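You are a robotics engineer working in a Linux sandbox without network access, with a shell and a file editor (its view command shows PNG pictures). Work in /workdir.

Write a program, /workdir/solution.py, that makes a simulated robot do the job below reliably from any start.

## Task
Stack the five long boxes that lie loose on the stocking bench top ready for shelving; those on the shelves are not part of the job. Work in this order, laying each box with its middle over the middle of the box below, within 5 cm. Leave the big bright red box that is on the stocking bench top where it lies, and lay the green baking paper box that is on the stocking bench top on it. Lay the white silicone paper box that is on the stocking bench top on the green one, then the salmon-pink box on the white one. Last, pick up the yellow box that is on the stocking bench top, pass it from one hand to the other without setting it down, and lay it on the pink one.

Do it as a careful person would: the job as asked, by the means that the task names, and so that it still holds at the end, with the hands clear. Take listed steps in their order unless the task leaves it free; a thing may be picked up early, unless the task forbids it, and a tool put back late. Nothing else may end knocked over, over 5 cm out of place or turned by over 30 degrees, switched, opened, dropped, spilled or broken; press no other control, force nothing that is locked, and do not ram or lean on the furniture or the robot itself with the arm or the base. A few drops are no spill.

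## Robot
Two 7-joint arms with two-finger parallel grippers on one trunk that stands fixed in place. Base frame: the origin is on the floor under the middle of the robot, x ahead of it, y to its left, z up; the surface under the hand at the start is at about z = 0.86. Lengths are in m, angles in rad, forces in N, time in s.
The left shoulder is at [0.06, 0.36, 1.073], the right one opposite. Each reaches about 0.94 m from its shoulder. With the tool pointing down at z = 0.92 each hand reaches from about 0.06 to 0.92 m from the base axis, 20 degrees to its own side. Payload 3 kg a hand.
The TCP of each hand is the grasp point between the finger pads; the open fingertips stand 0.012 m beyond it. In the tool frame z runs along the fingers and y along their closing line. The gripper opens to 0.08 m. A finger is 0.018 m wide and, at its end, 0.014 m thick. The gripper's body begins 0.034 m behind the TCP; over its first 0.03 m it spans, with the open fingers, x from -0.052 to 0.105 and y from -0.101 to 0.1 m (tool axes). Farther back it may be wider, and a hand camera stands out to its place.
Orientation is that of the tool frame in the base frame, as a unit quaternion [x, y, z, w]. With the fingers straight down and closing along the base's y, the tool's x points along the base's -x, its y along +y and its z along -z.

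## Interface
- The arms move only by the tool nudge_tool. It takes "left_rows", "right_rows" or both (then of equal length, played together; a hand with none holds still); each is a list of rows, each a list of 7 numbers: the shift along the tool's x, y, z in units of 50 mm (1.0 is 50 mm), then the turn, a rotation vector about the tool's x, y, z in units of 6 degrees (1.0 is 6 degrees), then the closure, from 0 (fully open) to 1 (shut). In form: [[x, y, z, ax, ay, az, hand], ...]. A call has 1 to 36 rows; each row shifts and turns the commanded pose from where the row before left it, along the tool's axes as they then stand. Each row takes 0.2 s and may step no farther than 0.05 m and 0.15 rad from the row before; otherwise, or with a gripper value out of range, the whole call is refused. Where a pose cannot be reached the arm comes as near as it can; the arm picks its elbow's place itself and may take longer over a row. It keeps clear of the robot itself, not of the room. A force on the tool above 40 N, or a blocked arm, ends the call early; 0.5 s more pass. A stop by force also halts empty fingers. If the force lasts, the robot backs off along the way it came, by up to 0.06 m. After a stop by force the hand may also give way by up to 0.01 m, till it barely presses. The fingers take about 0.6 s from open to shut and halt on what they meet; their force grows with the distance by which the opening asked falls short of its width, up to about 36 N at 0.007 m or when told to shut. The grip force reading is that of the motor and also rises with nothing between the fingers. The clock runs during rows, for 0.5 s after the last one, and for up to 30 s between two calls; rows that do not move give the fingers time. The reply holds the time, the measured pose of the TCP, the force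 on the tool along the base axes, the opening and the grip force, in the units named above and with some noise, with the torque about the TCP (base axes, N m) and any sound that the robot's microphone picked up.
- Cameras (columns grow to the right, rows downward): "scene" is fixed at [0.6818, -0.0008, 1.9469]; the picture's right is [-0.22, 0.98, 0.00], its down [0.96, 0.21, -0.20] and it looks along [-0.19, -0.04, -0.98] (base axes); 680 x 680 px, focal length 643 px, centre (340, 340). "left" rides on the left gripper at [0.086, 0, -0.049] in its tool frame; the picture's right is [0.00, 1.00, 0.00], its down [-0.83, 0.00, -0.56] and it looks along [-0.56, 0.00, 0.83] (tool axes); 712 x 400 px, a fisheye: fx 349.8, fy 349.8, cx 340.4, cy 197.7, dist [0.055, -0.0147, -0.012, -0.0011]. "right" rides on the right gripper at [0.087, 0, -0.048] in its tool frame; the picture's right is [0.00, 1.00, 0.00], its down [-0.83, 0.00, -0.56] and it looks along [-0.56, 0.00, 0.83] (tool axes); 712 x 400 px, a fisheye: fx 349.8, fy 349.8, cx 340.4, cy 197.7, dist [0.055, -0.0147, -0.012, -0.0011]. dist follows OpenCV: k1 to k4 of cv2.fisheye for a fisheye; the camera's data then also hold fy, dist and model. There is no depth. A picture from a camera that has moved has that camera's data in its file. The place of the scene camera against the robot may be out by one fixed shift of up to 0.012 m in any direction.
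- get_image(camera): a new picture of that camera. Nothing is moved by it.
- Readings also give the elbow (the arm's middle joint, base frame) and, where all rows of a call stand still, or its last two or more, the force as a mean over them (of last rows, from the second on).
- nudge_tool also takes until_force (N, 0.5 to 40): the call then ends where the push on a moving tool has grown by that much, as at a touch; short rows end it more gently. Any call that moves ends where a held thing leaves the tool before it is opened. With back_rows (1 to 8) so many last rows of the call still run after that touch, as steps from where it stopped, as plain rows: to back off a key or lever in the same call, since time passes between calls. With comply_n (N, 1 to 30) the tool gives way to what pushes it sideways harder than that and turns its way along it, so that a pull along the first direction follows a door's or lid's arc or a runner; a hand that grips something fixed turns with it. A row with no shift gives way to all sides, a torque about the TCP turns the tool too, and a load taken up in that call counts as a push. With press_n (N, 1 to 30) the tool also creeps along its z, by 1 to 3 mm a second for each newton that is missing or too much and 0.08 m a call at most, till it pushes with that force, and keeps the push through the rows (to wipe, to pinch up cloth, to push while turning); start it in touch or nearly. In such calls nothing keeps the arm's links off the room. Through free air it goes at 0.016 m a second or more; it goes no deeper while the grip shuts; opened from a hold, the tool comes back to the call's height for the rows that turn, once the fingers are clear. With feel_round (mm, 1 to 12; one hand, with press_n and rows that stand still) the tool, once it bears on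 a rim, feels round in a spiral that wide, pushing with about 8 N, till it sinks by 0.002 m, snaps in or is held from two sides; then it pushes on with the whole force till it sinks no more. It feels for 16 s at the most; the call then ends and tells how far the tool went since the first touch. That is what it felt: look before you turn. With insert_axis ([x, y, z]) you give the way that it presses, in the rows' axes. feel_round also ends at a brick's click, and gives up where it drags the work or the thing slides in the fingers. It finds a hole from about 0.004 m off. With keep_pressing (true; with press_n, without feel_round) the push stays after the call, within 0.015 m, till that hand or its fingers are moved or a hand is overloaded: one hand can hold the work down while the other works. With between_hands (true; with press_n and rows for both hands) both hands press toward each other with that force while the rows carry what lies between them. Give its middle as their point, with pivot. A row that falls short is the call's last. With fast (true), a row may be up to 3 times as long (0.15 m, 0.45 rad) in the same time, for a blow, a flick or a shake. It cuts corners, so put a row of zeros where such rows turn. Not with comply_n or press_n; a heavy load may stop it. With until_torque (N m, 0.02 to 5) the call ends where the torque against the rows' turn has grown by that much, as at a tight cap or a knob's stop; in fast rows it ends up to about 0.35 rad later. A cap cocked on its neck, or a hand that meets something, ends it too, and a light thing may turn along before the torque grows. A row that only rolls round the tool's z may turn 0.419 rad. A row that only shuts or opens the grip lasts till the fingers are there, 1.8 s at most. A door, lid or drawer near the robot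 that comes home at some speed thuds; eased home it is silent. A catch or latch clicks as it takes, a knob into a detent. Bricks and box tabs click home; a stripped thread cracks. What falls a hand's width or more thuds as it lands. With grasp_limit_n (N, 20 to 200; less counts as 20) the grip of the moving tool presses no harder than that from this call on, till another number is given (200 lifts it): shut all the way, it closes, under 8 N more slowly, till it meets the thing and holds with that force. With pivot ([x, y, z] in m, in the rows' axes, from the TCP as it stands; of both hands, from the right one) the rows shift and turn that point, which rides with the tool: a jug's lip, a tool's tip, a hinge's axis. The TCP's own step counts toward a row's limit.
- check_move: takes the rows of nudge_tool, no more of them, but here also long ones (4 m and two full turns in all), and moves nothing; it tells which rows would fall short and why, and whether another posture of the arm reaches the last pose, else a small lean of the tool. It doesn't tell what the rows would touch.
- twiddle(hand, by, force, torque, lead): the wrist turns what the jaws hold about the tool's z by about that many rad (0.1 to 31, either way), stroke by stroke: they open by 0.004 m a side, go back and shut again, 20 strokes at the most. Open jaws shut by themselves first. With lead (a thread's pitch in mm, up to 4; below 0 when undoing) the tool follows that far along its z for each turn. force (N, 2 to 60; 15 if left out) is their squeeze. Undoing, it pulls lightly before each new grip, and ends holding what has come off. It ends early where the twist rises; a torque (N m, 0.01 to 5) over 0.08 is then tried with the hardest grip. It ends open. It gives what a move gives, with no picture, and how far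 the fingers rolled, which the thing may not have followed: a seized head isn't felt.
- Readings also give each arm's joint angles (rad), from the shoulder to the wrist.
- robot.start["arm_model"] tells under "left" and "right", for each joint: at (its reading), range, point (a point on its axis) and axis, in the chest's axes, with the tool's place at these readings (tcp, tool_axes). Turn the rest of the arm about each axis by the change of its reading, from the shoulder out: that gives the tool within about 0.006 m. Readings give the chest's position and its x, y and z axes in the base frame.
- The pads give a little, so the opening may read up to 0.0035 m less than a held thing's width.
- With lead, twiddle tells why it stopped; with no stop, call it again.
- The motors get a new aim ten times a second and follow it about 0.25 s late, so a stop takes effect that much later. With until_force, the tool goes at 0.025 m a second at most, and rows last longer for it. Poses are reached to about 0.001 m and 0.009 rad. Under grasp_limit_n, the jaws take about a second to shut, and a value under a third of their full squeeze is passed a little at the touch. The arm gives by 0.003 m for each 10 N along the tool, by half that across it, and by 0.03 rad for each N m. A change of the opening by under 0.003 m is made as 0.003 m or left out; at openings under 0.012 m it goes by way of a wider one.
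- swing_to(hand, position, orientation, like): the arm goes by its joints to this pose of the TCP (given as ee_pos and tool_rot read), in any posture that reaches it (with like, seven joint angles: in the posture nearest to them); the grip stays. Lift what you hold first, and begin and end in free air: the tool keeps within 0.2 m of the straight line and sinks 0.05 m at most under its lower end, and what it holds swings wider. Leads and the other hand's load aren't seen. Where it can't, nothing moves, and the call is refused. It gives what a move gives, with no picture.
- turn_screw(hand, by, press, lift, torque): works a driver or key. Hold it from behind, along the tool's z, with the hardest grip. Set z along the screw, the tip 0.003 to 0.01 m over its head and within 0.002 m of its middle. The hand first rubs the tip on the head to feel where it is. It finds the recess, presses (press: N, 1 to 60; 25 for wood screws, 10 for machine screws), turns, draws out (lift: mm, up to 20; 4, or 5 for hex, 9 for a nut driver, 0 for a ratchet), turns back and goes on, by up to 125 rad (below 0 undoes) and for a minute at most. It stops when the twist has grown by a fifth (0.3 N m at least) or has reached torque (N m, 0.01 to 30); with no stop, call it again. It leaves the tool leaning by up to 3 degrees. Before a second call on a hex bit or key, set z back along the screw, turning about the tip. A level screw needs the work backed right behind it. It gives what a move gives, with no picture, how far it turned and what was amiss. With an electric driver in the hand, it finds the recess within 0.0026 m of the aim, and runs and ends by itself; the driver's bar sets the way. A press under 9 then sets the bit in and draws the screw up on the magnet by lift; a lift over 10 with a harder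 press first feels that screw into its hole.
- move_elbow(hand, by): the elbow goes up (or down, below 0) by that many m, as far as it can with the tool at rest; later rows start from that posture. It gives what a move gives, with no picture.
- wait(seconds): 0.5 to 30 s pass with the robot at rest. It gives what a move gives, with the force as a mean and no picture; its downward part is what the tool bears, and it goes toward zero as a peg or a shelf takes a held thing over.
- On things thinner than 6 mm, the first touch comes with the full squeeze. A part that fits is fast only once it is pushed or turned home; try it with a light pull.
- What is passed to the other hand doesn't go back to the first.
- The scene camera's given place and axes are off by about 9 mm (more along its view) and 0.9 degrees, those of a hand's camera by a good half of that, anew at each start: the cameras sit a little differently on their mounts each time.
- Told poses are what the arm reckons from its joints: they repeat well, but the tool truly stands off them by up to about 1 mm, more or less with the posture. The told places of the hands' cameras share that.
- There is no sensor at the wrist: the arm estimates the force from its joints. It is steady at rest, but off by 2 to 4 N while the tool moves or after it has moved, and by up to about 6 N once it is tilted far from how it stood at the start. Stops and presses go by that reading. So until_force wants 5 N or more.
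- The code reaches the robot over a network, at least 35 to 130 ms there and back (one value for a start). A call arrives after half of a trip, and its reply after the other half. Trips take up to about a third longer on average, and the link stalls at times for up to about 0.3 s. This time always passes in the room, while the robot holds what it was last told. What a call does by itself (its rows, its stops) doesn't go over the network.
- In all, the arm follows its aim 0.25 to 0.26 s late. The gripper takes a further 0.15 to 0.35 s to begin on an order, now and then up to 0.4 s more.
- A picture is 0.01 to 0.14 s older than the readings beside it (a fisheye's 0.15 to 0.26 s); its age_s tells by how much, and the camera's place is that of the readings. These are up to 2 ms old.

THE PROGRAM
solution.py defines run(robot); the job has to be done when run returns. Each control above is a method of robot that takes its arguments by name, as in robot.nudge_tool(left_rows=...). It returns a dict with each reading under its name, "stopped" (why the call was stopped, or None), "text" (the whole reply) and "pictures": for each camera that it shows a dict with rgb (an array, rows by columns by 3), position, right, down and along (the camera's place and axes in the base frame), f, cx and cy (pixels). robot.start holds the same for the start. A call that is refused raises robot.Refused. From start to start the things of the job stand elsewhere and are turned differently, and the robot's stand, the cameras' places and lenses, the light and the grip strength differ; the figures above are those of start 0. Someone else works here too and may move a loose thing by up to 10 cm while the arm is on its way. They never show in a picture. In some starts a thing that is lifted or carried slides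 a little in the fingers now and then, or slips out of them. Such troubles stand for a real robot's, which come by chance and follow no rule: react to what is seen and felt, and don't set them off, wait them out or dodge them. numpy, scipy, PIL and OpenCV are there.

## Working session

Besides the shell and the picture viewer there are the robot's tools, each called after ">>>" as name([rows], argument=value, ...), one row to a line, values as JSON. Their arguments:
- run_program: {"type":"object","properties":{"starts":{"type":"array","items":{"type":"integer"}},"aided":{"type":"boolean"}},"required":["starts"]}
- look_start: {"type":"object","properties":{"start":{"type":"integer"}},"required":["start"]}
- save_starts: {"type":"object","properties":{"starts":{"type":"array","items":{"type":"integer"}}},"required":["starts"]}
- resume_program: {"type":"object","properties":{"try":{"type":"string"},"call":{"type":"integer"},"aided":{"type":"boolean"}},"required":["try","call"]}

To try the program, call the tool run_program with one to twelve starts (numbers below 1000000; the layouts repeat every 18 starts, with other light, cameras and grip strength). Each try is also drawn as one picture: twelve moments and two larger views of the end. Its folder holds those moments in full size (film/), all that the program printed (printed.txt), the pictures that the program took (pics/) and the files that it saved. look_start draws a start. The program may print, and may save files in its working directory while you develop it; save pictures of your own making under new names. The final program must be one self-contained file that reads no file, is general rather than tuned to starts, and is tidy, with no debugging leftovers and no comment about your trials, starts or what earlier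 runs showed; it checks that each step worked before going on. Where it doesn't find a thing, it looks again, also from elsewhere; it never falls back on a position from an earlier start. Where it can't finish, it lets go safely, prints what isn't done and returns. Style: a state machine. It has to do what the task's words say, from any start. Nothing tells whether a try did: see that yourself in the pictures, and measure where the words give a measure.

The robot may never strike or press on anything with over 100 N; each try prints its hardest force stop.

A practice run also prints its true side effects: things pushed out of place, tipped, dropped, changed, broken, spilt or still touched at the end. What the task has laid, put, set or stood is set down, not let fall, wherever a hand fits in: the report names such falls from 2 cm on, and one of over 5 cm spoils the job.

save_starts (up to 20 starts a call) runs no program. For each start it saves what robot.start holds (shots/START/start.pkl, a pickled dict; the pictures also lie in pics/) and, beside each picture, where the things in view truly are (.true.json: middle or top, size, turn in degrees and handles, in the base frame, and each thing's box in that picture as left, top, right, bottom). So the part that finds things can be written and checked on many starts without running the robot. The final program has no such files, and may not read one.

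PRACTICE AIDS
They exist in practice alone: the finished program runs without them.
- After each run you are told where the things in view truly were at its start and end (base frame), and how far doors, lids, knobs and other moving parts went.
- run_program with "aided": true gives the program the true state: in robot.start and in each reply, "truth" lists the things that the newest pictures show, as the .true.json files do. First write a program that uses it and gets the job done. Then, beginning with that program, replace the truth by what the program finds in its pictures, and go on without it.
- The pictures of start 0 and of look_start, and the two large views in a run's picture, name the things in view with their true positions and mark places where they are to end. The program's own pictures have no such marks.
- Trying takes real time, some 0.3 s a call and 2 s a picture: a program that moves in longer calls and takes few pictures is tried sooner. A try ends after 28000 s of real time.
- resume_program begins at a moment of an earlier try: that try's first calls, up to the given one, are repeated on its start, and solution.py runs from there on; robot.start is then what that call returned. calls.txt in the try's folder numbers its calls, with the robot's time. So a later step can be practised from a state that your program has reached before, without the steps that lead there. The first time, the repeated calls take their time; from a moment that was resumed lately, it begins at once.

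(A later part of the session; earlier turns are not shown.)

View /workdir/dev/slips049.png

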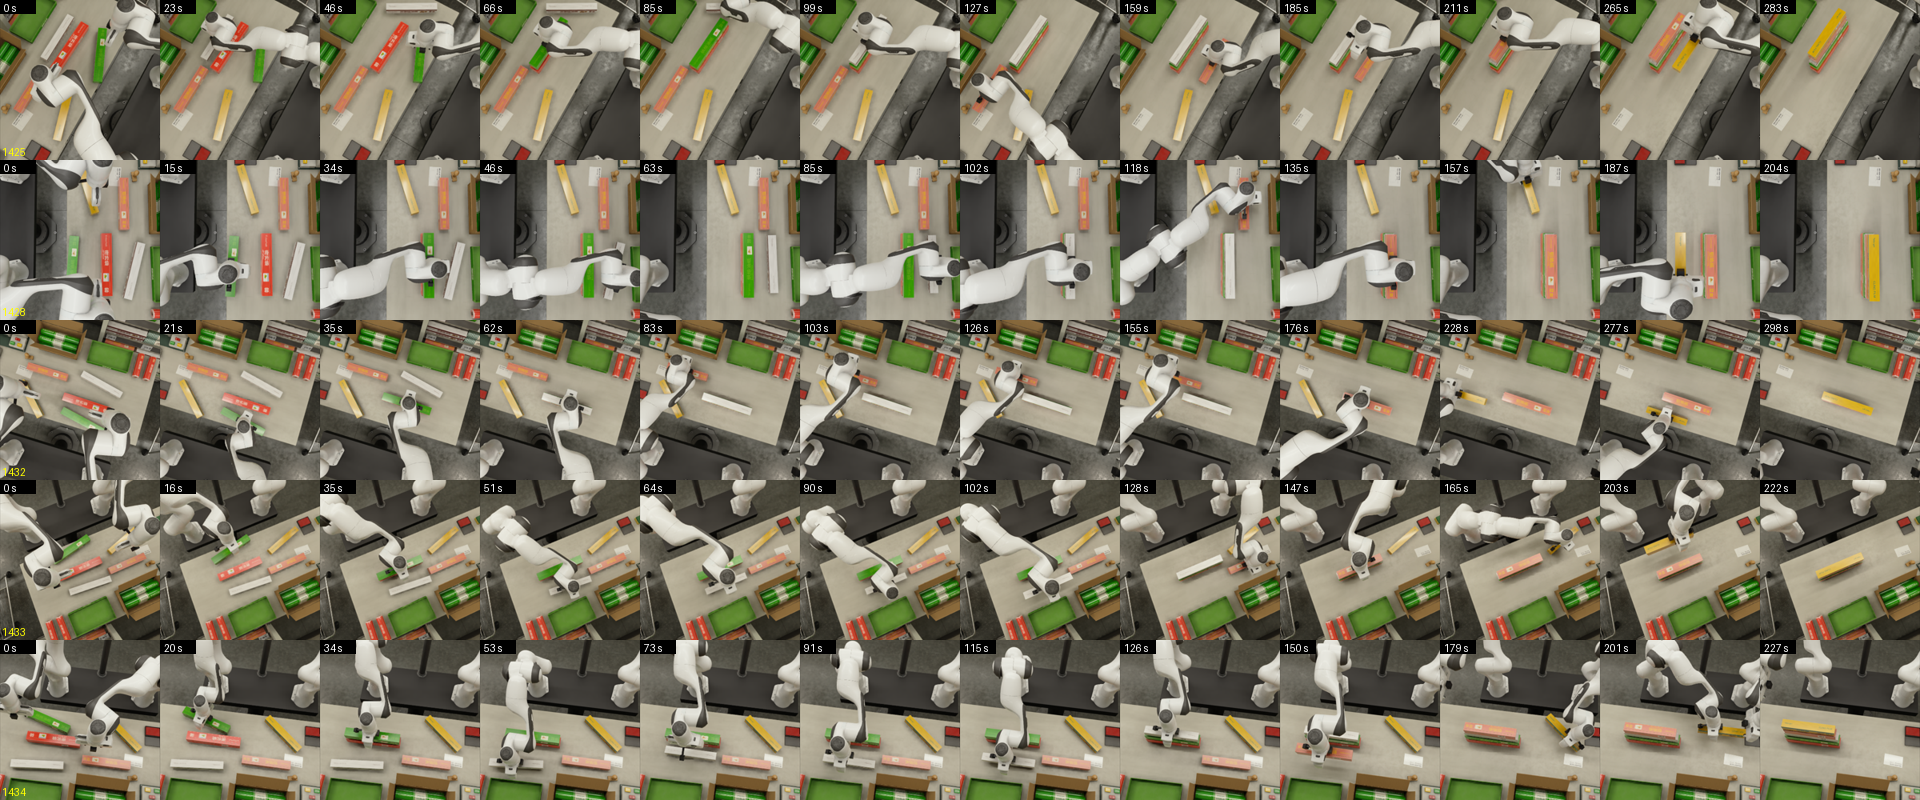

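>>> run_program(starts=[50004,120007,230011,340003,450017,560002,670021,780013,890008,910024,77779,333335])

```text
start 50004: the program ran to its end; ended at 232 s after 141 calls; force stops 0; side effects: none; picture: runs/050_start50004/film.png
truly, at the start (base frame, m): baking paper box middle [0.465, -0.147, 0.889], turned -93.0 degrees; zip bag box middle [0.67, -0.251, 0.891], turned 78.0 degrees; silicone paper box middle [0.832, -0.12, 0.885], turned -97.0 degrees; kitchen foil box middle [0.755, 0.23, 0.888], turned -90.0 degrees; cling film box middle [0.525, 0.251, 0.885], turned 77.0 degrees; front carton flap middle [0.894, 0.205, 1.007], turned to 128.0 degrees (shut 0.0, open 150.0); delivery note middle [0.71, 0.42, 0.86], turned -94.0 degrees
truly, at the end (base frame, m): baking paper box middle [0.67, -0.25, 0.95], turned -102.0 degrees; zip bag box middle [0.67, -0.251, 0.891], turned 78.0 degrees; silicone paper box middle [0.669, -0.25, 1.004], turned -101.0 degrees; kitchen foil box middle [0.667, -0.247, 1.057], turned -101.0 degrees; cling film box middle [0.668, -0.244, 1.109], turned 79.0 degrees; ink pad middle [0.52, 0.55, 0.868], turned -90.0 degrees; sponge middle [0.52, 0.7, 0.876]
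truly, parts that move: front carton flap turns from 0 (shut) to 150 (open) degrees: 128 at the start, 128 to 128.1 on the way, 128.1 at the end; right carton flap turns from 0 (shut) to 150 (open) degrees: 112 at the start, 112 to 112 on the way, 112 at the end; right cupboard door turns from 0 (shut) to 105 (open) degrees: 0 at the start, 0 to 0 on the way, 0 at the end; left carton flap turns from 0 (shut) to 150 (open) degrees: 108 at the start, 108 to 108 on the way, 108 at the end; clear key slides from 0 (shut) to 4 (open) mm: -0 at the start, -0 to -0 on the way, -0 at the end; print key slides from 0 (shut) to 4 (open) mm: -0 at the start, -0 to -0 on the way, -0 at the end
The five boxes are stacked.

start 120007: the program ran to its end; ended at 242 s after 144 calls; force stops 0; side effects: none; picture: runs/050_start120007/film.png
truly, at the start (base frame, m): baking paper box middle [0.413, -0.263, 0.889], turned -94.0 degrees; zip bag box middle [0.566, -0.36, 0.891], turned 94.0 degrees; silicone paper box middle [0.709, -0.268, 0.885], turned -87.0 degrees; kitchen foil box middle [0.705, 0.18, 0.888], turned -90.0 degrees; cling film box middle [0.467, 0.108, 0.885], turned 7.0 degrees; front carton flap middle [0.844, 0.155, 1.007], turned to 128.0 degrees (shut 0.0, open 150.0)
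truly, at the end (base frame, m): baking paper box middle [0.567, -0.358, 0.95], turned -86.0 degrees; zip bag box middle [0.566, -0.36, 0.891], turned 94.0 degrees; silicone paper box middle [0.568, -0.358, 1.004], turned -86.0 degrees; kitchen foil box middle [0.567, -0.358, 1.057], turned -86.0 degrees; cling film box middle [0.567, -0.351, 1.109], turned 95.0 degrees; sponge middle [0.47, 0.65, 0.876]; ink pad middle [0.47, 0.5, 0.868], turned -90.0 degrees
truly, parts that move: front carton flap turns from 0 (shut) to 150 (open) degrees: 128 at the start, 128 to 128 on the way, 128 at the end; right carton flap turns from 0 (shut) to 150 (open) degrees: 112 at the start, 112 to 112 on the way, 112 at the end; left carton flap turns from 0 (shut) to 150 (open) degrees: 108 at the start, 108 to 108 on the way, 108 at the end; clear key slides from 0 (shut) to 4 (open) mm: -0 at the start, -0 to -0 on the way, -0 at the end; back carton flap turns from 0 (shut) to 150 (open) degrees: 102 at the start, 102 to 102 on the way, 102 at the end
Setback in aim: the right hand did not get there: stopped in row 5 (right hand): the held thing left the tool; the commanded pose is now the measured one
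The five boxes are stacked.

start 230011: the program ran to its end; ended at 196 s after 122 calls; force stops 0; side effects: none; picture: runs/050_start230011/film.png
truly, at the start (base frame, m): baking paper box middle [0.397, -0.354, 0.889], turned -89.0 degrees; zip bag box middle [0.543, -0.29, 0.891], turned -90.0 degrees; silicone paper box middle [0.645, -0.387, 0.885], turned 101.0 degrees; kitchen foil box middle [0.655, 0.08, 0.888], turned -90.0 degrees; cling film box middle [0.444, 0.012, 0.885], turned -178.0 degrees; front carton flap middle [0.794, 0.055, 1.007], turned to 128.0 degrees (shut 0.0, open 150.0)
truly, at the end (base frame, m): baking paper box middle [0.542, -0.29, 0.951], turned -90.0 degrees; zip bag box middle [0.543, -0.29, 0.891], turned -90.0 degrees; silicone paper box middle [0.541, -0.291, 1.004], turned 90.0 degrees; kitchen foil box middle [0.539, -0.293, 1.057], turned -90.0 degrees; cling film box middle [0.539, -0.295, 1.109], turned -90.0 degrees; sponge middle [0.42, 0.55, 0.876]; ink pad middle [0.42, 0.4, 0.868], turned -90.0 degrees; kitchen scale middle [0.655, 0.605, 0.869], turned 0.0 degrees
truly, parts that move: front carton flap turns from 0 (shut) to 150 (open) degrees: 128 at the start, 128 to 128 on the way, 128 at the end; right carton flap turns from 0 (shut) to 150 (open) degrees: 112 at the start, 112 to 112 on the way, 112 at the end; left carton flap turns from 0 (shut) to 150 (open) degrees: 108 at the start, 108 to 108 on the way, 108 at the end; clear key slides from 0 (shut) to 4 (open) mm: -0 at the start, -0 to -0 on the way, -0 at the end; print key slides from 0 (shut) to 4 (open) mm: -0 at the start, -0 to -0 on the way, -0 at the end
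The five boxes are stacked.

start 340003: the program ran to its end; ended at 218 s after 126 calls; force stops 0; side effects: none; picture: runs/050_start340003/film.png
truly, at the start (base frame, m): baking paper box middle [0.413, -0.263, 0.889], turned -94.0 degrees; zip bag box middle [0.566, -0.36, 0.891], turned 94.0 degrees; silicone paper box middle [0.709, -0.268, 0.885], turned -87.0 degrees; kitchen foil box middle [0.705, 0.18, 0.888], turned -90.0 degrees; cling film box middle [0.467, 0.108, 0.885], turned 6.0 degrees; front carton flap middle [0.844, 0.155, 1.007], turned to 128.0 degrees (shut 0.0, open 150.0)
truly, at the end (base frame, m): baking paper box middle [0.567, -0.361, 0.95], turned -86.0 degrees; zip bag box middle [0.566, -0.36, 0.891], turned 94.0 degrees; silicone paper box middle [0.565, -0.362, 1.004], turned -86.0 degrees; kitchen foil box middle [0.564, -0.363, 1.057], turned -86.0 degrees; cling film box middle [0.562, -0.35, 1.109], turned 94.0 degrees; sponge middle [0.47, 0.65, 0.876]; ink pad middle [0.47, 0.5, 0.868], turned -90.0 degrees
truly, parts that move: front carton flap turns from 0 (shut) to 150 (open) degrees: 128 at the start, 128 to 128 on the way, 128 at the end; right carton flap turns from 0 (shut) to 150 (open) degrees: 112 at the start, 112 to 112 on the way, 112 at the end; left carton flap turns from 0 (shut) to 150 (open) degrees: 108 at the start, 108 to 108 on the way, 108 at the end; clear key slides from 0 (shut) to 4 (open) mm: -0 at the start, -0 to -0 on the way, -0 at the end; back carton flap turns from 0 (shut) to 150 (open) degrees: 102 at the start, 102 to 102 on the way, 102 at the end; station power switch turns from -12 (shut) to 12 (open) degrees: 12 at the start, 12 to 12 on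 the way, 12 at the end
The five boxes are stacked.

start 450017: the program ran to its end; ended at 292 s after 165 calls; force stops 0; side effects: none; picture: runs/050_start450017/film.png
truly, at the start (base frame, m): baking paper box middle [0.392, -0.181, 0.889], turned 79.0 degrees; zip bag box middle [0.587, -0.253, 0.891], turned 105.0 degrees; silicone paper box middle [0.74, -0.195, 0.885], turned -78.0 degrees; kitchen foil box middle [0.655, 0.23, 0.888], turned -90.0 degrees; cling film box middle [0.469, 0.269, 0.885], turned -79.0 degrees; front carton flap middle [0.794, 0.205, 1.007], turned to 128.0 degrees (shut 0.0, open 150.0); right carton flap middle [0.905, 0.031, 1.01], turned to 112.0 degrees (shut 0.0, open 150.0); handle bag roll middle [0.879, 0.207, 0.935], turned -90.0 degrees; handle bag roll middle [0.852, 0.207, 0.89], turned -90.0 degrees; left carton flap middle [0.905, 0.376, 1.011], turned to 108.0 degrees (shut 0.0, open 150.0); handle bag roll middle [0.931, 0.205, 0.935], turned -90.0 degrees; open carton middle [0.905, 0.205, 0.916], turned -90.0 degrees; rubber stamp middle [0.73, 0.415, 0.899], turned -82.0 degrees; handle bag roll middle [0.905, 0.205, 0.89], turned -90.0 degrees; back carton flap middle [1.0, 0.205, 1.016], turned to 102.0 degrees (shut 0.0, open 150.0); delivery note middle [0.61, 0.42, 0.86], turned -94.0 degrees
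truly, at the end (base frame, m): baking paper box middle [0.588, -0.253, 0.95], turned 105.0 degrees; zip bag box middle [0.587, -0.253, 0.891], turned 105.0 degrees; silicone paper box middle [0.587, -0.251, 1.004], turned -75.0 degrees; kitchen foil box middle [0.587, -0.25, 1.057], turned -75.0 degrees; cling film box middle [0.586, -0.252, 1.109], turned -75.0 degrees; ink pad middle [0.42, 0.55, 0.868], turned -90.0 degrees; sponge middle [0.42, 0.7, 0.876]; delivery note middle [0.611, 0.42, 0.86], turned -94.0 degrees
truly, parts that move: front carton flap turns from 0 (shut) to 150 (open) degrees: 128 at the start, 128 to 128 on the way, 128 at the end; right carton flap turns from 0 (shut) to 150 (open) degrees: 112 at the start, 112 to 112 on the way, 112 at the end; left carton flap turns from 0 (shut) to 150 (open) degrees: 108 at the start, 108 to 108 on the way, 108 at the end; back carton flap turns from 0 (shut) to 150 (open) degrees: 102 at the start, 102 to 102 on the way, 102 at the end; clear key slides from 0 (shut) to 4 (open) mm: -0 at the start, -0 to -0 on the way, -0 at the end; print key slides from 0 (shut) to 4 (open) mm: -0 at the start, -0 to -0 on the way, -0 at the end; station power switch turns from -12 (shut) to 12 (open) degrees: 12 at the start, 12 to 12 on the way, 12 at the end
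Setback in aim: the right hand did not get there: stopped in row 5 (right hand): the held thing left the tool; the commanded pose is now the measured one
Setback in pass: the left hand did not get there: stopped in row 6 (left hand): the held thing left the tool; the commanded pose is now the measured one
Setback in aim: the right hand did not get there: stopped in row 22 (right hand): the held thing left the tool; the commanded pose is now the measured one
The five boxes are stacked.

start 560002: the program ran to its end; ended at 169 s after 105 calls; force stops 0; side effects: none; picture: runs/050_start560002/film.png
truly, at the start (base frame, m): baking paper box middle [0.506, -0.39, 0.889], turned -89.0 degrees; zip bag box middle [0.672, -0.485, 0.891], turned 98.0 degrees; silicone paper box middle [0.8, -0.183, 0.885], turned -88.0 degrees; kitchen foil box middle [0.705, 0.08, 0.888], turned -90.0 degrees; cling film box middle [0.413, 0.172, 0.885], turned -95.0 degrees; front carton flap middle [0.844, 0.055, 1.007], turned to 128.0 degrees (shut 0.0, open 150.0); delivery note middle [0.66, 0.27, 0.86], turned -94.0 degrees; rubber stamp middle [0.78, 0.265, 0.899], turned -82.0 degrees; handle bag roll middle [0.929, 0.057, 0.935], turned -90.0 degrees
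truly, at the end (base frame, m): baking paper box middle [0.674, -0.485, 0.951], turned -82.0 degrees; zip bag box middle [0.672, -0.485, 0.891], turned 98.0 degrees; silicone paper box middle [0.674, -0.484, 1.004], turned -82.0 degrees; kitchen foil box middle [0.674, -0.484, 1.057], turned -82.0 degrees; cling film box middle [0.674, -0.483, 1.109], turned -82.0 degrees; sponge middle [0.47, 0.55, 0.876]; ink pad middle [0.47, 0.4, 0.868], turned -90.0 degrees
truly, parts that move: front carton flap turns from 0 (shut) to 150 (open) degrees: 128 at the start, 128 to 128 on the way, 128 at the end; right carton flap turns from 0 (shut) to 150 (open) degrees: 112 at the start, 112 to 112 on the way, 112 at the end; back carton flap turns from 0 (shut) to 150 (open) degrees: 102 at the start, 102 to 102 on the way, 102 at the end; left carton flap turns from 0 (shut) to 150 (open) degrees: 108 at the start, 108 to 108 on the way, 108 at the end; clear key slides from 0 (shut) to 4 (open) mm: -0 at the start, -0 to -0 on the way, -0 at the end
The five boxes are stacked.

start 670021: the program ran to its end; ended at 362 s after 249 calls; force stops 0; side effects: none; picture: runs/050_start670021/film.png
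truly, at the start (base frame, m): baking paper box middle [0.397, -0.354, 0.889], turned -89.0 degrees; zip bag box middle [0.543, -0.29, 0.891], turned -90.0 degrees; silicone paper box middle [0.645, -0.387, 0.885], turned 101.0 degrees; kitchen foil box middle [0.655, 0.08, 0.888], turned -90.0 degrees; cling film box middle [0.444, 0.012, 0.885], turned -178.0 degrees; front carton flap middle [0.794, 0.055, 1.007], turned to 128.0 degrees (shut 0.0, open 150.0); right carton flap middle [0.905, -0.119, 1.01], turned to 112.0 degrees (shut 0.0, open 150.0); handle bag roll middle [0.879, 0.057, 0.935], turned -90.0 degrees; handle bag roll middle [0.852, 0.057, 0.89], turned -90.0 degrees; open carton middle [0.905, 0.055, 0.916], turned -90.0 degrees; handle bag roll middle [0.931, 0.055, 0.935], turned -90.0 degrees; delivery note middle [0.61, 0.27, 0.86], turned -94.0 degrees; rubber stamp middle [0.73, 0.265, 0.899], turned -82.0 degrees; left carton flap middle [0.905, 0.226, 1.011], turned to 108.0 degrees (shut 0.0, open 150.0); back carton flap middle [1.0, 0.055, 1.016], turned to 102.0 degrees (shut 0.0, open 150.0)
truly, at the end (base frame, m): baking paper box middle [0.542, -0.29, 0.951], turned -89.0 degrees; zip bag box middle [0.543, -0.29, 0.891], turned -90.0 degrees; silicone paper box middle [0.541, -0.294, 1.004], turned 90.0 degrees; kitchen foil box middle [0.541, -0.296, 1.057], turned -89.0 degrees; cling film box middle [0.418, -0.263, 0.885], turned -87.0 degrees; ink pad middle [0.42, 0.4, 0.868], turned -90.0 degrees; kitchen scale middle [0.655, 0.605, 0.869], turned 0.0 degrees
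truly, parts that move: front carton flap turns from 0 (shut) to 150 (open) degrees: 128 at the start, 128 to 128 on the way, 128 at the end; right carton flap turns from 0 (shut) to 150 (open) degrees: 112 at the start, 112 to 112 on the way, 112 at the end; left carton flap turns from 0 (shut) to 150 (open) degrees: 108 at the start, 108 to 108 on the way, 108 at the end; back carton flap turns from 0 (shut) to 150 (open) degrees: 102 at the start, 102 to 102 on the way, 102 at the end; clear key slides from 0 (shut) to 4 (open) mm: -0 at the start, -0 to -0 on the way, -0 at the end; top bench drawer slides from 0 (shut) to 400 (open) mm: 0 at the start, 0 to 0 on the way, 0 at the end; print key slides from 0 (shut) to 4 (open) mm: -0 at the start, -0 to -0 on the way, -0 at the end
Setback in lay: the right hand did not get there: stopped in row 5 (right hand): the held thing left the tool; the commanded pose is now the measured one
Setback in aim: the right hand did not get there: stopped in row 22 (right hand): the held thing left the tool; the commanded pose is now the measured one
Setback in lay: the right hand did not get there: stopped in row 8 (right hand): the held thing left the tool; the commanded pose is now the measured one
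Setback in verify: the right hand did not get there: it fell short
Setback in recover: the right hand did not get there: it fell short
Setback in recover: the right hand did not get there: it fell short
Setback in recover: the right hand did not get there: it fell short
Setback in recover: the right hand did not get there: it fell short
Setback in recover: the right hand did not get there: it fell short
Setback in recover: the right hand did not get there: it fell short
Setback in recover: the right hand did not get there: it fell short
Setback in recover: the right hand did not get there: it fell short
Setback in recover: the right hand did not get there: it fell short
Setback in recover: the right hand did not get there: it fell short
Setback in recover: the right hand did not get there: it fell short
Setback in recover: the right hand did not get there: it fell short
Setback in recover: the right hand did not get there: it fell short
Setback in recover: the right hand did not get there: it fell short
Setback in recover: the right hand did not get there: it fell short
Setback in recover: the right hand did not get there: it fell short
Setback in recover: the right hand did not get there: it fell short
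Setback in recover: the right hand did not get there: it fell short
Setback in recover: the right hand did not get there: it fell short
Setback in recover: the right hand did not get there: it fell short
Setback in recover: the right hand did not get there: it fell short
Setback in recover: the right hand did not get there: it fell short
Setback in recover: the right hand did not get there: it fell short
Setback in recover: the right hand did not get there: it fell short
Setback in recover: the right hand did not get there: it fell short
Setback in recover: the right hand did not get there: it fell short
Not done. Not seen to be stacked: yellow

start 780013: the program ran to its end; ended at 204 s after 124 calls; force stops 0; side effects: none; picture: runs/050_start780013/film.png
truly, at the start (base frame, m): baking paper box middle [0.413, -0.263, 0.889], turned -94.0 degrees; zip bag box middle [0.566, -0.36, 0.891], turned 94.0 degrees; silicone paper box middle [0.709, -0.268, 0.885], turned -87.0 degrees; kitchen foil box middle [0.705, 0.18, 0.888], turned -90.0 degrees; cling film box middle [0.467, 0.108, 0.885], turned 6.0 degrees; front carton flap middle [0.844, 0.155, 1.007], turned to 128.0 degrees (shut 0.0, open 150.0); delivery note middle [0.66, 0.37, 0.86], turned -94.0 degrees; rubber stamp middle [0.78, 0.365, 0.899], turned -82.0 degrees; handle bag roll middle [0.929, 0.157, 0.935], turned -90.0 degrees; handle bag roll middle [0.902, 0.157, 0.89], turned -90.0 degrees; right carton flap middle [0.955, -0.019, 1.01], turned to 112.0 degrees (shut 0.0, open 150.0); left carton flap middle [0.955, 0.326, 1.011], turned to 108.0 degrees (shut 0.0, open 150.0); open carton middle [0.955, 0.155, 0.916], turned -90.0 degrees; handle bag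 roll middle [0.981, 0.155, 0.935], turned -90.0 degrees; clear key middle [0.843, 0.454, 0.901], slid to -0.0 (shut 0.0, open 0.004); back carton flap middle [1.05, 0.155, 1.016], turned to 102.0 degrees (shut 0.0, open 150.0)
truly, at the end (base frame, m): baking paper box middle [0.568, -0.36, 0.95], turned -86.0 degrees; zip bag box middle [0.566, -0.36, 0.891], turned 94.0 degrees; silicone paper box middle [0.568, -0.361, 1.004], turned -86.0 degrees; kitchen foil box middle [0.569, -0.36, 1.057], turned -86.0 degrees; cling film box middle [0.568, -0.346, 1.109], turned 94.0 degrees; sponge middle [0.47, 0.65, 0.876]; ink pad middle [0.47, 0.5, 0.868], turned -90.0 degrees
truly, parts that move: front carton flap turns from 0 (shut) to 150 (open) degrees: 128 at the start, 128 to 128 on the way, 128 at the end; right carton flap turns from 0 (shut) to 150 (open) degrees: 112 at the start, 112 to 112 on the way, 112 at the end; left carton flap turns from 0 (shut) to 150 (open) degrees: 108 at the start, 108 to 108 on the way, 108 at the end; clear key slides from 0 (shut) to 4 (open) mm: -0 at the start, -0 to -0 on the way, -0 at the end; back carton flap turns from 0 (shut) to 150 (open) degrees: 102 at the start, 102 to 102 on the way, 102 at the end
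The five boxes are stacked.

start 890008: the program ran to its end; ended at 169 s after 105 calls; force stops 0; side effects: none; picture: runs/050_start890008/film.png
truly, at the start (base frame, m): baking paper box middle [0.41, -0.116, 0.889], turned -90.0 degrees; zip bag box middle [0.524, -0.139, 0.891], turned 99.0 degrees; silicone paper box middle [0.694, -0.262, 0.885], turned 74.0 degrees; kitchen foil box middle [0.655, 0.23, 0.888], turned -90.0 degrees; cling film box middle [0.445, 0.262, 0.885], turned -63.0 degrees; front carton flap middle [0.794, 0.205, 1.007], turned to 128.0 degrees (shut 0.0, open 150.0); right carton flap middle [0.905, 0.031, 1.01], turned to 112.0 degrees (shut 0.0, open 150.0); handle bag roll middle [0.879, 0.207, 0.935], turned -90.0 degrees; handle bag roll middle [0.852, 0.207, 0.89], turned -90.0 degrees; delivery note middle [0.61, 0.42, 0.86], turned -94.0 degrees; rubber stamp middle [0.73, 0.415, 0.899], turned -82.0 degrees; open carton middle [0.905, 0.205, 0.916], turned -90.0 degrees; handle bag roll middle [0.931, 0.205, 0.935], turned -90.0 degrees; left carton flap middle [0.905, 0.376, 1.011], turned to 108.0 degrees (shut 0.0, open 150.0)
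truly, at the end (base frame, m): baking paper box middle [0.524, -0.14, 0.951], turned -81.0 degrees; zip bag box middle [0.524, -0.139, 0.891], turned 99.0 degrees; silicone paper box middle [0.522, -0.141, 1.004], turned 99.0 degrees; kitchen foil box middle [0.52, -0.141, 1.057], turned -81.0 degrees; cling film box middle [0.523, -0.142, 1.109], turned -81.0 degrees; ink pad middle [0.42, 0.55, 0.868], turned -90.0 degrees; sponge middle [0.42, 0.7, 0.876]; delivery note middle [0.609, 0.42, 0.86], turned -94.0 degrees
truly, parts that move: front carton flap turns from 0 (shut) to 150 (open) degrees: 128 at the start, 128 to 128 on the way, 128 at the end; right carton flap turns from 0 (shut) to 150 (open) degrees: 112 at the start, 112 to 112 on the way, 112 at the end; left carton flap turns from 0 (shut) to 150 (open) degrees: 108 at the start, 108 to 108 on the way, 108 at the end; back carton flap turns from 0 (shut) to 150 (open) degrees: 102 at the start, 102 to 102 on the way, 102 at the end; clear key slides from 0 (shut) to 4 (open) mm: -0 at the start, -0 to -0 on the way, -0 at the end; print key slides from 0 (shut) to 4 (open) mm: -0 at the start, -0 to -0 on the way, -0 at the end; kitchen scale tare button slides from 0 (shut) to 2 (open) mm: -0 at the start, -0 to -0 on the way, -0 at the end; station power switch turns from -12 (shut) to 12 (open) degrees: 12 at the start, 12 to 12 on the way, 12 at the end
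The five boxes are stacked.

start 910024: the program ran to its end; ended at 228 s after 127 calls; force stops 0; side effects: none; picture: runs/050_start910024/film.png
truly, at the start (base frame, m): baking paper box middle [0.41, -0.116, 0.889], turned -90.0 degrees; zip bag box middle [0.524, -0.139, 0.891], turned 99.0 degrees; silicone paper box middle [0.694, -0.262, 0.885], turned 74.0 degrees; kitchen foil box middle [0.655, 0.23, 0.888], turned -90.0 degrees; cling film box middle [0.445, 0.262, 0.885], turned -63.0 degrees; front carton flap middle [0.794, 0.205, 1.007], turned to 128.0 degrees (shut 0.0, open 150.0); delivery note middle [0.61, 0.42, 0.86], turned -94.0 degrees; display tray middle [0.915, -0.2, 0.88], turned -89.0 degrees; rubber stamp middle [0.73, 0.415, 0.899], turned -82.0 degrees; handle bag roll middle [0.852, 0.207, 0.89], turned -90.0 degrees; handle bag roll middle [0.879, 0.207, 0.935], turned -90.0 degrees; small bag roll middle [0.91, -0.435, 0.886], turned 1.0 degrees; right carton flap middle [0.905, 0.031, 1.01], turned to 112.0 degrees (shut 0.0, open 150.0)
truly, at the end (base frame, m): baking paper box middle [0.524, -0.139, 0.95], turned -81.0 degrees; zip bag box middle [0.524, -0.139, 0.891], turned 99.0 degrees; silicone paper box middle [0.521, -0.139, 1.004], turned 99.0 degrees; kitchen foil box middle [0.521, -0.139, 1.057], turned -81.0 degrees; cling film box middle [0.523, -0.136, 1.109], turned -81.0 degrees; ink pad middle [0.42, 0.55, 0.868], turned -90.0 degrees; sponge middle [0.42, 0.7, 0.876]; delivery note middle [0.61, 0.42, 0.86], turned -94.0 degrees
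truly, parts that move: front carton flap turns from 0 (shut) to 150 (open) degrees: 128 at the start, 128 to 128 on the way, 128 at the end; right carton flap turns from 0 (shut) to 150 (open) degrees: 112 at the start, 112 to 112 on the way, 112 at the end; back carton flap turns from 0 (shut) to 150 (open) degrees: 102 at the start, 102 to 102 on the way, 102 at the end; left carton flap turns from 0 (shut) to 150 (open) degrees: 108 at the start, 108 to 108 on the way, 108 at the end; clear key slides from 0 (shut) to 4 (open) mm: -0 at the start, -0 to -0 on the way, -0 at the end; top bench drawer slides from 0 (shut) to 400 (open) mm: 0 at the start, 0 to 0 on the way, 0 at the end; print key slides from 0 (shut) to 4 (open) mm: -0 at the start, -0 to -0 on the way, -0 at the end; station power switch turns from -12 (shut) to 12 (open) degrees: 12 at the start, 12 to 12 on the way, 12 at the end
Setback in aim: the right hand did not get there: stopped in row 10 (right hand): the held thing left the tool; the commanded pose is now the measured one
The five boxes are stacked.

start 77779: the program ran to its end; ended at 337 s after 187 calls; force stops 1, the hardest at 40 N; side effects: none; picture: runs/050_start77779/film.png
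truly, at the start (base frame, m): baking paper box middle [0.413, -0.263, 0.889], turned -94.0 degrees; zip bag box middle [0.566, -0.36, 0.891], turned 94.0 degrees; silicone paper box middle [0.709, -0.268, 0.885], turned -87.0 degrees; kitchen foil box middle [0.705, 0.18, 0.888], turned -90.0 degrees; cling film box middle [0.467, 0.108, 0.885], turned 7.0 degrees; front carton flap middle [0.844, 0.155, 1.007], turned to 128.0 degrees (shut 0.0, open 150.0); delivery note middle [0.66, 0.37, 0.86], turned -94.0 degrees; rubber stamp middle [0.78, 0.365, 0.899], turned -82.0 degrees; handle bag roll middle [0.902, 0.157, 0.89], turned -90.0 degrees; handle bag roll middle [0.929, 0.157, 0.935], turned -90.0 degrees; right carton flap middle [0.955, -0.019, 1.01], turned to 112.0 degrees (shut 0.0, open 150.0); open carton middle [0.955, 0.155, 0.916], turned -90.0 degrees; left carton flap middle [0.955, 0.326, 1.011], turned to 108.0 degrees (shut 0.0, open 150.0); handle bag roll middle [0.955, 0.155, 0.89], turned -90.0 degrees; handle bag roll middle [0.981, 0.155, 0.935], turned -90.0 degrees; ink pad middle [0.47, 0.5, 0.868], turned -90.0 degrees
truly, at the end (base frame, m): baking paper box middle [0.567, -0.36, 0.95], turned -86.0 degrees; zip bag box middle [0.566, -0.36, 0.891], turned 94.0 degrees; silicone paper box middle [0.567, -0.359, 1.004], turned -86.0 degrees; kitchen foil box middle [0.565, -0.344, 1.056], turned -86.0 degrees; cling film box middle [0.564, -0.341, 1.109], turned 95.0 degrees; sponge middle [0.47, 0.65, 0.876]; ink pad middle [0.47, 0.5, 0.868], turned -90.0 degrees
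truly, parts that move: front carton flap turns from 0 (shut) to 150 (open) degrees: 128 at the start, 128 to 128 on the way, 128 at the end; right carton flap turns from 0 (shut) to 150 (open) degrees: 112 at the start, 112 to 112 on the way, 112 at the end; left carton flap turns from 0 (shut) to 150 (open) degrees: 108 at the start, 108 to 108 on the way, 108 at the end; clear key slides from 0 (shut) to 4 (open) mm: -0 at the start, -0 to -0 on the way, -0 at the end; back carton flap turns from 0 (shut) to 150 (open) degrees: 102 at the start, 102 to 102 on the way, 102 at the end
Setback in aim: the right hand did not get there: stopped in row 5 (right hand): the held thing left the tool; the commanded pose is now the measured one
Setback in lay: the left hand did not get there: stopped in row 8 (left hand): the held thing left the tool; the commanded pose is now the measured one
Setback in aim: the right hand did not get there: stopped in row 18 (right hand): the held thing left the tool; the commanded pose is now the measured one
Setback in pull: the yellow box would not be drawn aside: stopped in row 1 (right hand): the force on the tool passed its limit at 40 N (the readings are from after the stop); the commanded pose is now the measured one
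The five boxes are stacked.

start 333335: the program ran to its end; ended at 188 s after 109 calls; force stops 0; side effects: none; picture: runs/050_start333335/film.png
truly, at the start (base frame, m): baking paper box middle [0.364, -0.094, 0.889], turned 102.0 degrees; zip bag box middle [0.543, -0.09, 0.891], turned -90.0 degrees; silicone paper box middle [0.697, -0.067, 0.885], turned -95.0 degrees; kitchen foil box middle [0.655, 0.28, 0.888], turned -90.0 degrees; cling film box middle [0.464, 0.343, 0.885], turned -72.0 degrees; front carton flap middle [0.794, 0.255, 1.007], turned to 128.0 degrees (shut 0.0, open 150.0); display tray middle [0.915, -0.15, 0.88], turned -89.0 degrees; right carton flap middle [0.905, 0.081, 1.01], turned to 112.0 degrees (shut 0.0, open 150.0); small bag roll middle [0.91, -0.385, 0.886], turned 1.0 degrees; delivery note middle [0.61, 0.47, 0.86], turned -94.0 degrees; handle bag roll middle [0.879, 0.257, 0.935], turned -90.0 degrees; handle bag roll middle [0.852, 0.257, 0.89], turned -90.0 degrees; rubber stamp middle [0.73, 0.465, 0.899], turned -82.0 degrees; small bag roll middle [0.91, -0.475, 0.886], turned -2.0 degrees
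truly, at the end (base frame, m): baking paper box middle [0.543, -0.09, 0.951], turned 90.0 degrees; zip bag box middle [0.543, -0.09, 0.891], turned -90.0 degrees; silicone paper box middle [0.543, -0.09, 1.004], turned -90.0 degrees; kitchen foil box middle [0.544, -0.086, 1.057], turned -90.0 degrees; cling film box middle [0.544, -0.084, 1.109], turned -90.0 degrees; ink pad middle [0.42, 0.6, 0.868], turned -90.0 degrees; sponge middle [0.42, 0.75, 0.876]; delivery note middle [0.611, 0.47, 0.86], turned -94.0 degrees
truly, parts that move: front carton flap turns from 0 (shut) to 150 (open) degrees: 128 at the start, 128 to 128 on the way, 128 at the end; right carton flap turns from 0 (shut) to 150 (open) degrees: 112 at the start, 112 to 112 on the way, 112 at the end; left carton flap turns from 0 (shut) to 150 (open) degrees: 108 at the start, 108 to 108 on the way, 108 at the end; clear key slides from 0 (shut) to 4 (open) mm: -0 at the start, -0 to -0 on the way, -0 at the end; print key slides from 0 (shut) to 4 (open) mm: -0 at the start, -0 to -0 on the way, -0 at the end; kitchen scale tare button slides from 0 (shut) to 2 (open) mm: -0 at the start, -0 to -0 on the way, -0 at the end
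The five boxes are stacked.
```

View /workdir/runs/050_start670021/film.png

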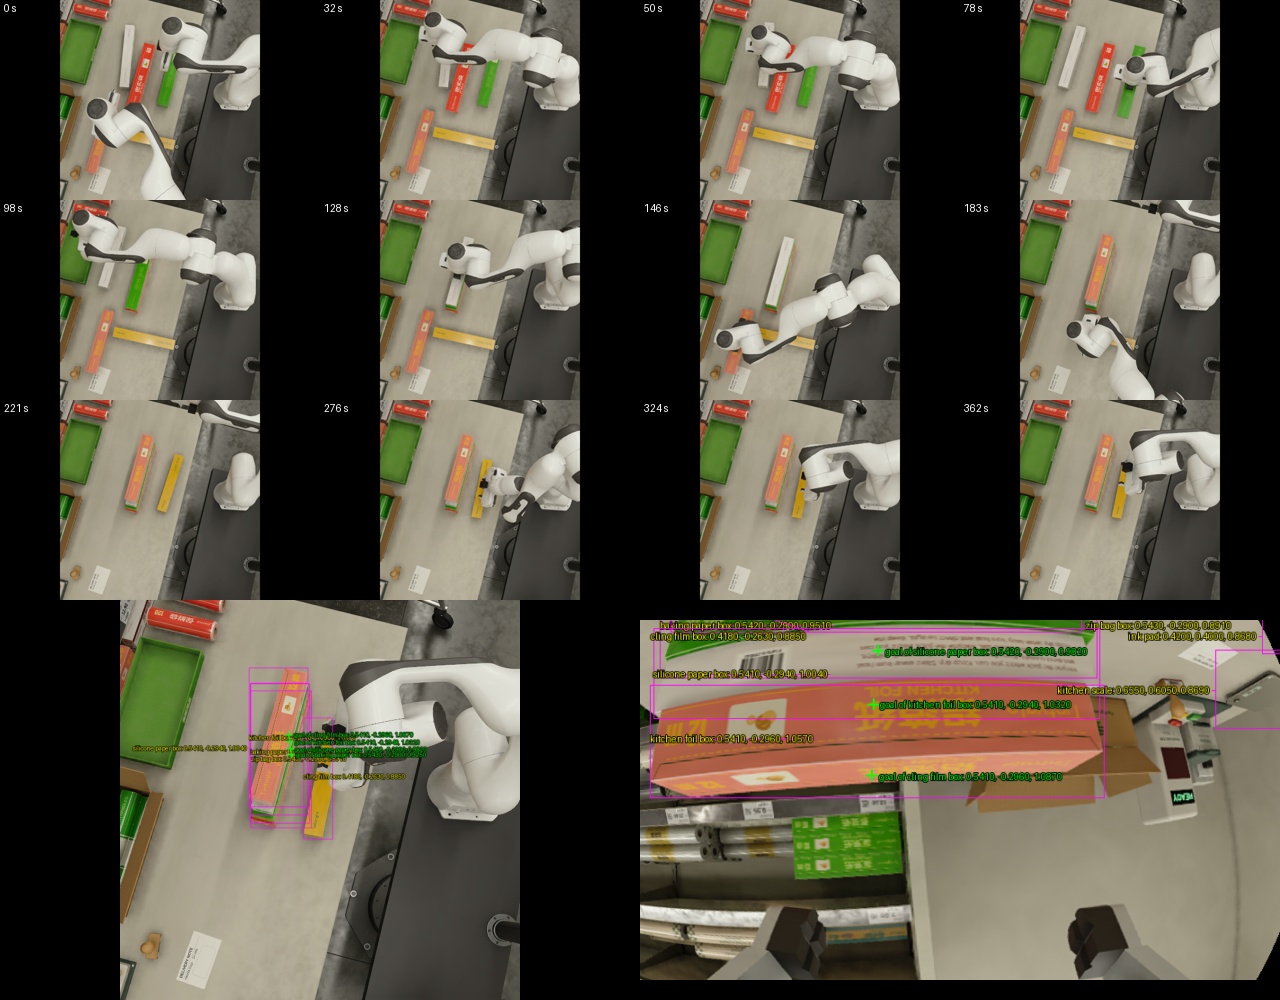

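```bash
cd /workdir && sed -n 140,215p runs/050_start670021/calls.txt | tr '\n' ';'; echo; ls runs/050_start670021/pics | tail -20; cat src/c_body.py
```

```text
140 237.9 s nudge_tool;141 237.9 s get_image;142 240.0 s nudge_tool;143 240.0 s get_image;144 243.4 s nudge_tool;145 245.6 s nudge_tool;146 247.3 s nudge_tool;147 247.4 s get_image;148 247.5 s get_image;149 250.9 s nudge_tool;150 250.9 s get_image;151 251.0 s get_image;152 253.3 s nudge_tool;153 254.9 s nudge_tool;154 256.6 s nudge_tool;155 259.2 s nudge_tool;156 259.2 s get_image;157 266.2 s nudge_tool;158 266.3 s get_image;159 270.6 s nudge_tool;160 272.9 s nudge_tool;161 276.4 s nudge_tool;162 277.4 s nudge_tool;163 279.1 s nudge_tool;164 280.5 s nudge_tool;165 282.0 s nudge_tool;166 282.8 s nudge_tool;167 283.7 s nudge_tool;168 284.7 s nudge_tool;169 285.6 s nudge_tool;170 286.6 s nudge_tool;171 287.6 s nudge_tool;172 288.5 s nudge_tool;173 289.5 s nudge_tool;174 290.4 s nudge_tool;175 291.5 s nudge_tool;176 292.4 s nudge_tool;177 293.4 s nudge_tool;178 294.3 s nudge_tool;179 295.3 s nudge_tool;180 296.2 s nudge_tool;181 297.2 s nudge_tool;182 298.1 s nudge_tool;183 299.1 s nudge_tool;184 300.0 s nudge_tool;185 301.0 s nudge_tool;186 301.9 s nudge_tool;187 302.9 s nudge_tool;188 303.8 s nudge_tool;189 304.8 s nudge_tool;190 305.8 s nudge_tool;191 306.7 s nudge_tool;192 307.7 s nudge_tool;193 308.6 s nudge_tool;194 309.6 s nudge_tool;195 310.5 s nudge_tool;196 311.5 s nudge_tool;197 312.4 s nudge_tool;198 313.4 s nudge_tool;199 314.3 s nudge_tool;200 315.3 s nudge_tool;201 316.2 s nudge_tool;202 317.2 s nudge_tool;203 318.2 s nudge_tool;204 319.1 s nudge_tool;205 320.1 s nudge_tool;206 321.0 s nudge_tool;207 322.0 s nudge_tool;208 322.9 s nudge_tool;209 323.9 s nudge_tool;210 324.8 s nudge_tool;211 325.8 s nudge_tool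;212 326.7 s nudge_tool;213 327.7 s nudge_tool;214 328.6 s nudge_tool;215 329.6 s nudge_tool;
162_right.json
162_right.png
165_right.json
165_right.png
167_right.json
167_right.png
169_right.json
169_right.png
174_scene.json
174_scene.png
175_right.json
175_right.png
177_scene.json
177_scene.png
178_right.json
178_right.png
183_scene.json
183_scene.png
185_right.json
185_right.png


# ---------------------------------------------------------------- the robot's body

FULL_OPENING = 0.08
GRIP_LIMIT = 20    # N; the cartons give way under a harder grip
ARM_LENGTH = 0.719   # from the shoulder to the wrist
WRIST_OFFSET = 0.088  # from the wrist to the tool's z axis
HAND_LENGTH = 0.207  # from there to the TCP
HAND_CAMERA = np.array([0.086, 0.0, -0.049])
DOWN = np.diag([1.0, -1.0, -1.0])


def other_hand(hand):
    return "left" if hand == "right" else "right"


def shoulder(hand):
    return np.array([0.06, HANDS[hand] * 0.36, 1.073])


def upright_tool(position, yaw):
    return Frame(np.array(position, float), turn(yaw * UP) @ DOWN)


def parking(hand):
    """Out of the scene camera's way, with the hand's camera looking across the bench."""
    return upright_tool([0.37, HANDS[hand] * 0.58, 1.2], HANDS[hand] * 90 * DEG)


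def reach_left(hand, tool):
    """How much farther the arm could stretch."""
    x, y, z = tool.local(shoulder(hand))
    return ARM_LENGTH - np.hypot(np.hypot(x, y) - WRIST_OFFSET, z + HAND_LENGTH)


def within_reach(hand, tool, spare=0.008):
    """The pose, drawn level towards the shoulder as far as need be."""
    for _ in range(3):
        inward = unit((shoulder(hand) - tool.centre) * [1, 1, 0])
        tool = tool.moved(inward * max(0.0, spare - reach_left(hand, tool)))
    return tool


def wrist_twist(hand, tool):
    """The tool's yaw at which the last joint is in the middle of its range, and the turn from it."""
    x, y, _ = tool.centre - shoulder(hand)
    middle = np.arctan2(y, x) + HANDS[hand] * 135 * DEG
    return middle, wrap(tool.yaw - middle)


def hand_points(hand, tool, opening):
    """Points on the undersides of the fingers, the gripper, its camera, the wrist and the forearm."""
    fingers = [[x, side * (opening / 2 + thickness), z] for x, side, (thickness, z) in
               product((-0.01, 0.01), (-1, 1), ((0, 0.012), (0.014, 0.012), (0.02, -0.012), (0.027, -0.03)))]
    body = grid([-0.03, 0.03], np.linspace(-0.102, 0.102, 9), [-0.034])
    fittings = [[x, y, z] for (x, z), y in product(((-0.052, -0.047), (0.07, -0.04), (0.105, -0.04)), (-0.016, 0.016))]
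    wrist = tool.world(WRIST_OFFSET * unit(tool.local(shoulder(hand)) * [1, 1, 0]) - [0, 0, HAND_LENGTH])
    back = unit((shoulder(hand) - wrist) * [1, 1, 0])
    rise = np.clip(0.06 + 2.5 * reach_left(hand, tool), 0.06, 0.45)
    along, aside = np.hsplit(grid(np.arange(-0.05, 0.27, 0.05), [-0.08, -0.04, 0, 0.04, 0.08, 0.12]), 2)
    arm = wrist + along * back + aside * HANDS[hand] * np.cross(UP, back) + (rise * np.maximum(along, 0) - 0.075) * UP
    return np.vstack([tool.world(np.vstack([fingers, body, fittings])), arm])


def flank_points(tool):
    """Points on the sides of the gripper and the wrist, which stand out as the tool leans."""
    heights = (0.102, -0.1), (0.07, -0.2), (0.07, -0.27)
    return tool.world(np.array([[x, side * y, z] for x, side, (y, z) in product((-0.04, 0.04), (-1, 1), heights)]))


def clearance(points, boxes):
    """The least distance by which the points pass beside or over the boxes."""
    return min((np.maximum(box.beside(points), box.above(points)).min() for box in boxes), default=1.0)


def joint_frames(model, readings, hand):
    """A point on each joint's axis, and the axis, in the base frame."""
    axes, origin = np.array(readings["chest axes"]).T, np.array(readings["chest position"])
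    frames = []
    for angle, rest, point, axis in zip(readings[f"{hand}_joint angles"], model["at"], model["point"], model["axis"]):
        frames.append((origin + axes @ point, axes @ axis))
        axes = axes @ turn((angle - rest) * np.array(axis))
        origin = frames[-1][0] - axes @ point
    return frames


def pose_numbers(hand, tool):
    """Place, yaw and lean. The yaw is unwrapped so that no straight blend passes the joint's stop."""
    yaw = sum(wrist_twist(hand, tool))
    lean = Rotation.from_matrix(upright_tool(tool.centre, yaw).axes.T @ tool.axes).as_rotvec()
    return np.r_[tool.centre, yaw, lean]


def numbers_pose(numbers):
    return upright_tool(numbers[:3], numbers[3]).shifted([0, 0, 0, *numbers[4:]])


def still_rows(*closures):
    return [[0.0] * 6 + [closure] for closure in closures]


class Arms:
    """The robot's controls, by poses instead of rows."""

    def __init__(self, robot):
        self.robot = robot
        self.readings = robot.start
        self.models = robot.start["arm_model"]
        self.cameras = {name: Camera(name) for name in ("scene", *HANDS)}
        self.aims = {hand: self.tool(hand) for hand in HANDS}
        self.closure = dict.fromkeys(HANDS, 0.0)

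    def tool(self, hand):
        return Frame(np.array(self.readings[f"{hand}_ee_pos"]),
                     Rotation.from_quat(self.readings[f"{hand}_tool_rot"]).as_matrix())

    def opening(self, hand):
        return self.readings[f"{hand}_gripper_width"]

    def holds(self, hand, name):
        return (self.readings[f"{hand}_grasp_force"] > 6
                and abs(self.opening(hand) - SIZES[name][1] + 0.001) < 0.007)

    def look(self, camera):
        return self.view(camera, self.robot.get_image(camera=camera))

    def view(self, camera, reply):
        return View(self.cameras[camera], reply["pictures"][camera], self._balls(camera))

    def _balls(self, camera):
        """Balls (x, y, z, radius) that cover the parts of the robot that the camera may see."""
        balls = []

        def limb(start, end, radius):
            count = int(np.linalg.norm(end - start) / (0.6 * radius)) + 2
            balls.extend([*centre, radius] for centre in np.linspace(start, end, count))

        for hand, side in HANDS.items():
            tool, finger = self.tool(hand), self.opening(hand) / 2 + 0.008
            parts = [([0, y * finger, 0.003], [0, y * (finger + 0.01), -0.035], 0.016) for y in (-1, 1)]
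            if hand != camera:
                parts += [([0, -0.08, -0.065], [0, 0.08, -0.065], 0.045),
                          ([-0.035, 0, -0.05], [0.095, 0, -0.055], 0.028),
                          ([0, 0, -0.11], [0, 0, -0.26], 0.062),
                          ([0, 0, -0.13], [0, side * 0.06, -0.13], 0.05)]
                frames = joint_frames(self.models[hand], self.readings, hand)
                elbow, (wrist, hinge) = frames[3][0], frames[5]
                bulge = -side * 0.075 * hinge
                limb(shoulder(hand), elbow, 0.10)
                limb(elbow, (elbow + wrist) / 2, 0.09)
                limb((elbow + wrist + bulge) / 2, wrist + bulge, 0.075)
                limb(wrist + bulge, wrist, 0.07)
                limb(wrist, tool.world(np.array([0, 0, -HAND_LENGTH])), 0.07)
            for start, end, radius in parts:
                limb(*tool.world(np.array([start, end])), radius)
        return np.array(balls)

    def _nudge(self, rows_by_hand, **options):
        rows = {f"{hand}_rows": rows for hand, rows in rows_by_hand.items()}
        try:
            self.readings = self.robot.nudge_tool(**rows, grasp_limit_n=GRIP_LIMIT, **options)
        except self.robot.Refused as refusal:
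            raise Setback(f"a move was refused: {refusal}") from refusal
        return self.readings["stopped"]

    def set_opening(self, hand, opening):
        self.closure[hand] = 1 - opening / FULL_OPENING
        for _ in range(3):
            self._nudge({hand: still_rows(self.closure[hand], self.closure[hand])})
            if abs(self.opening(hand) - opening) < 0.004 or (not opening and self.readings[f"{hand}_grasp_force"] > 10):
                break

    def swap_grips(self, giver, taker):
        """Shut one hand, and open the other as soon as that is done: a carton is crushed by both grips."""
        self.closure.update({giver: 0.0, taker: 1.0})
        self._nudge({giver: still_rows(1.0, 0.0), taker: still_rows(1.0, 1.0)})

    def follow(self, hand, poses, step=0.045, **options):
        """Move through the poses, starting and ending gently. Returns why it stopped, or None."""
        pose = self.aims[hand]
        numbers = np.array([pose_numbers(hand, each) for each in (pose, *poses)])
        legs = np.diff(numbers, axis=0)
        turning = np.abs(legs[:, 3]) + np.linalg.norm(legs[:, 4:], axis=1)
        spans = np.maximum(np.linalg.norm(legs[:, :3], axis=1) / step, turning / (3 * step)) + 1e-6
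        marks = np.r_[0, np.cumsum(spans)]
        count = int(marks[-1]) + 3
        paces = np.minimum(np.minimum(np.arange(1, count + 1), np.arange(count, 0, -1)), 3)
        rows = []
        for mark in np.cumsum(paces) / paces.sum() * marks[-1]:
            after = numbers_pose(np.array([np.interp(mark, marks, column) for column in numbers.T]))
            change = pose.inverse() @ after
            rotation = Rotation.from_matrix(change.axes).as_rotvec()
            rows.append([*map(float, np.r_[change.centre / 0.05, rotation / (6 * DEG)]), self.closure[hand]])
            pose = after
        rows += still_rows(self.closure[hand])
        for first in range(0, len(rows), 36):
            stopped = self._nudge({hand: rows[first:first + 36]}, **options)
            if stopped:
                break
        on_aim = not stopped and self.tool(hand).near(pose, 0.004, 2 * DEG)
        self.aims[hand] = pose if on_aim else self.tool(hand)
        return stopped

    def move(self, hand, poses, step=0.045):
        """Move through the poses in free air."""
        stopped = self.follow(hand, poses, step)
        if not stopped and not self.tool(hand).near(poses[-1], 0.005, 2 * DEG):
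            stopped = self.follow(hand, poses[-1:], step)
        if stopped or not self.tool(hand).near(poses[-1], 0.012, 4 * DEG):
            raise Setback(f"the {hand} hand did not get there: {stopped or 'it fell short'}")

    def ease_to(self, hand, pose):
        """Move slowly to the pose, stopping at a touch. Returns whether the hand got there."""
        for step in (0.005, 0.002):
            if not self.follow(hand, [pose], step, until_force=9):
                break
        return self.tool(hand).near(pose, 0.005, 3 * DEG)

    def touch_down(self, hand, pose, leeway=0.02):
        """Sink till the hand or its load bears on something. Returns whether that was near the pose."""
        for _ in range(3):
            touched = self.follow(hand, [pose.moved(-0.022 * UP)], 0.003, until_force=6)
            height = self.tool(hand).centre[2] - pose.centre[2]
            if not touched or height < 0.005:
                break
        return bool(touched) and height < leeway
```

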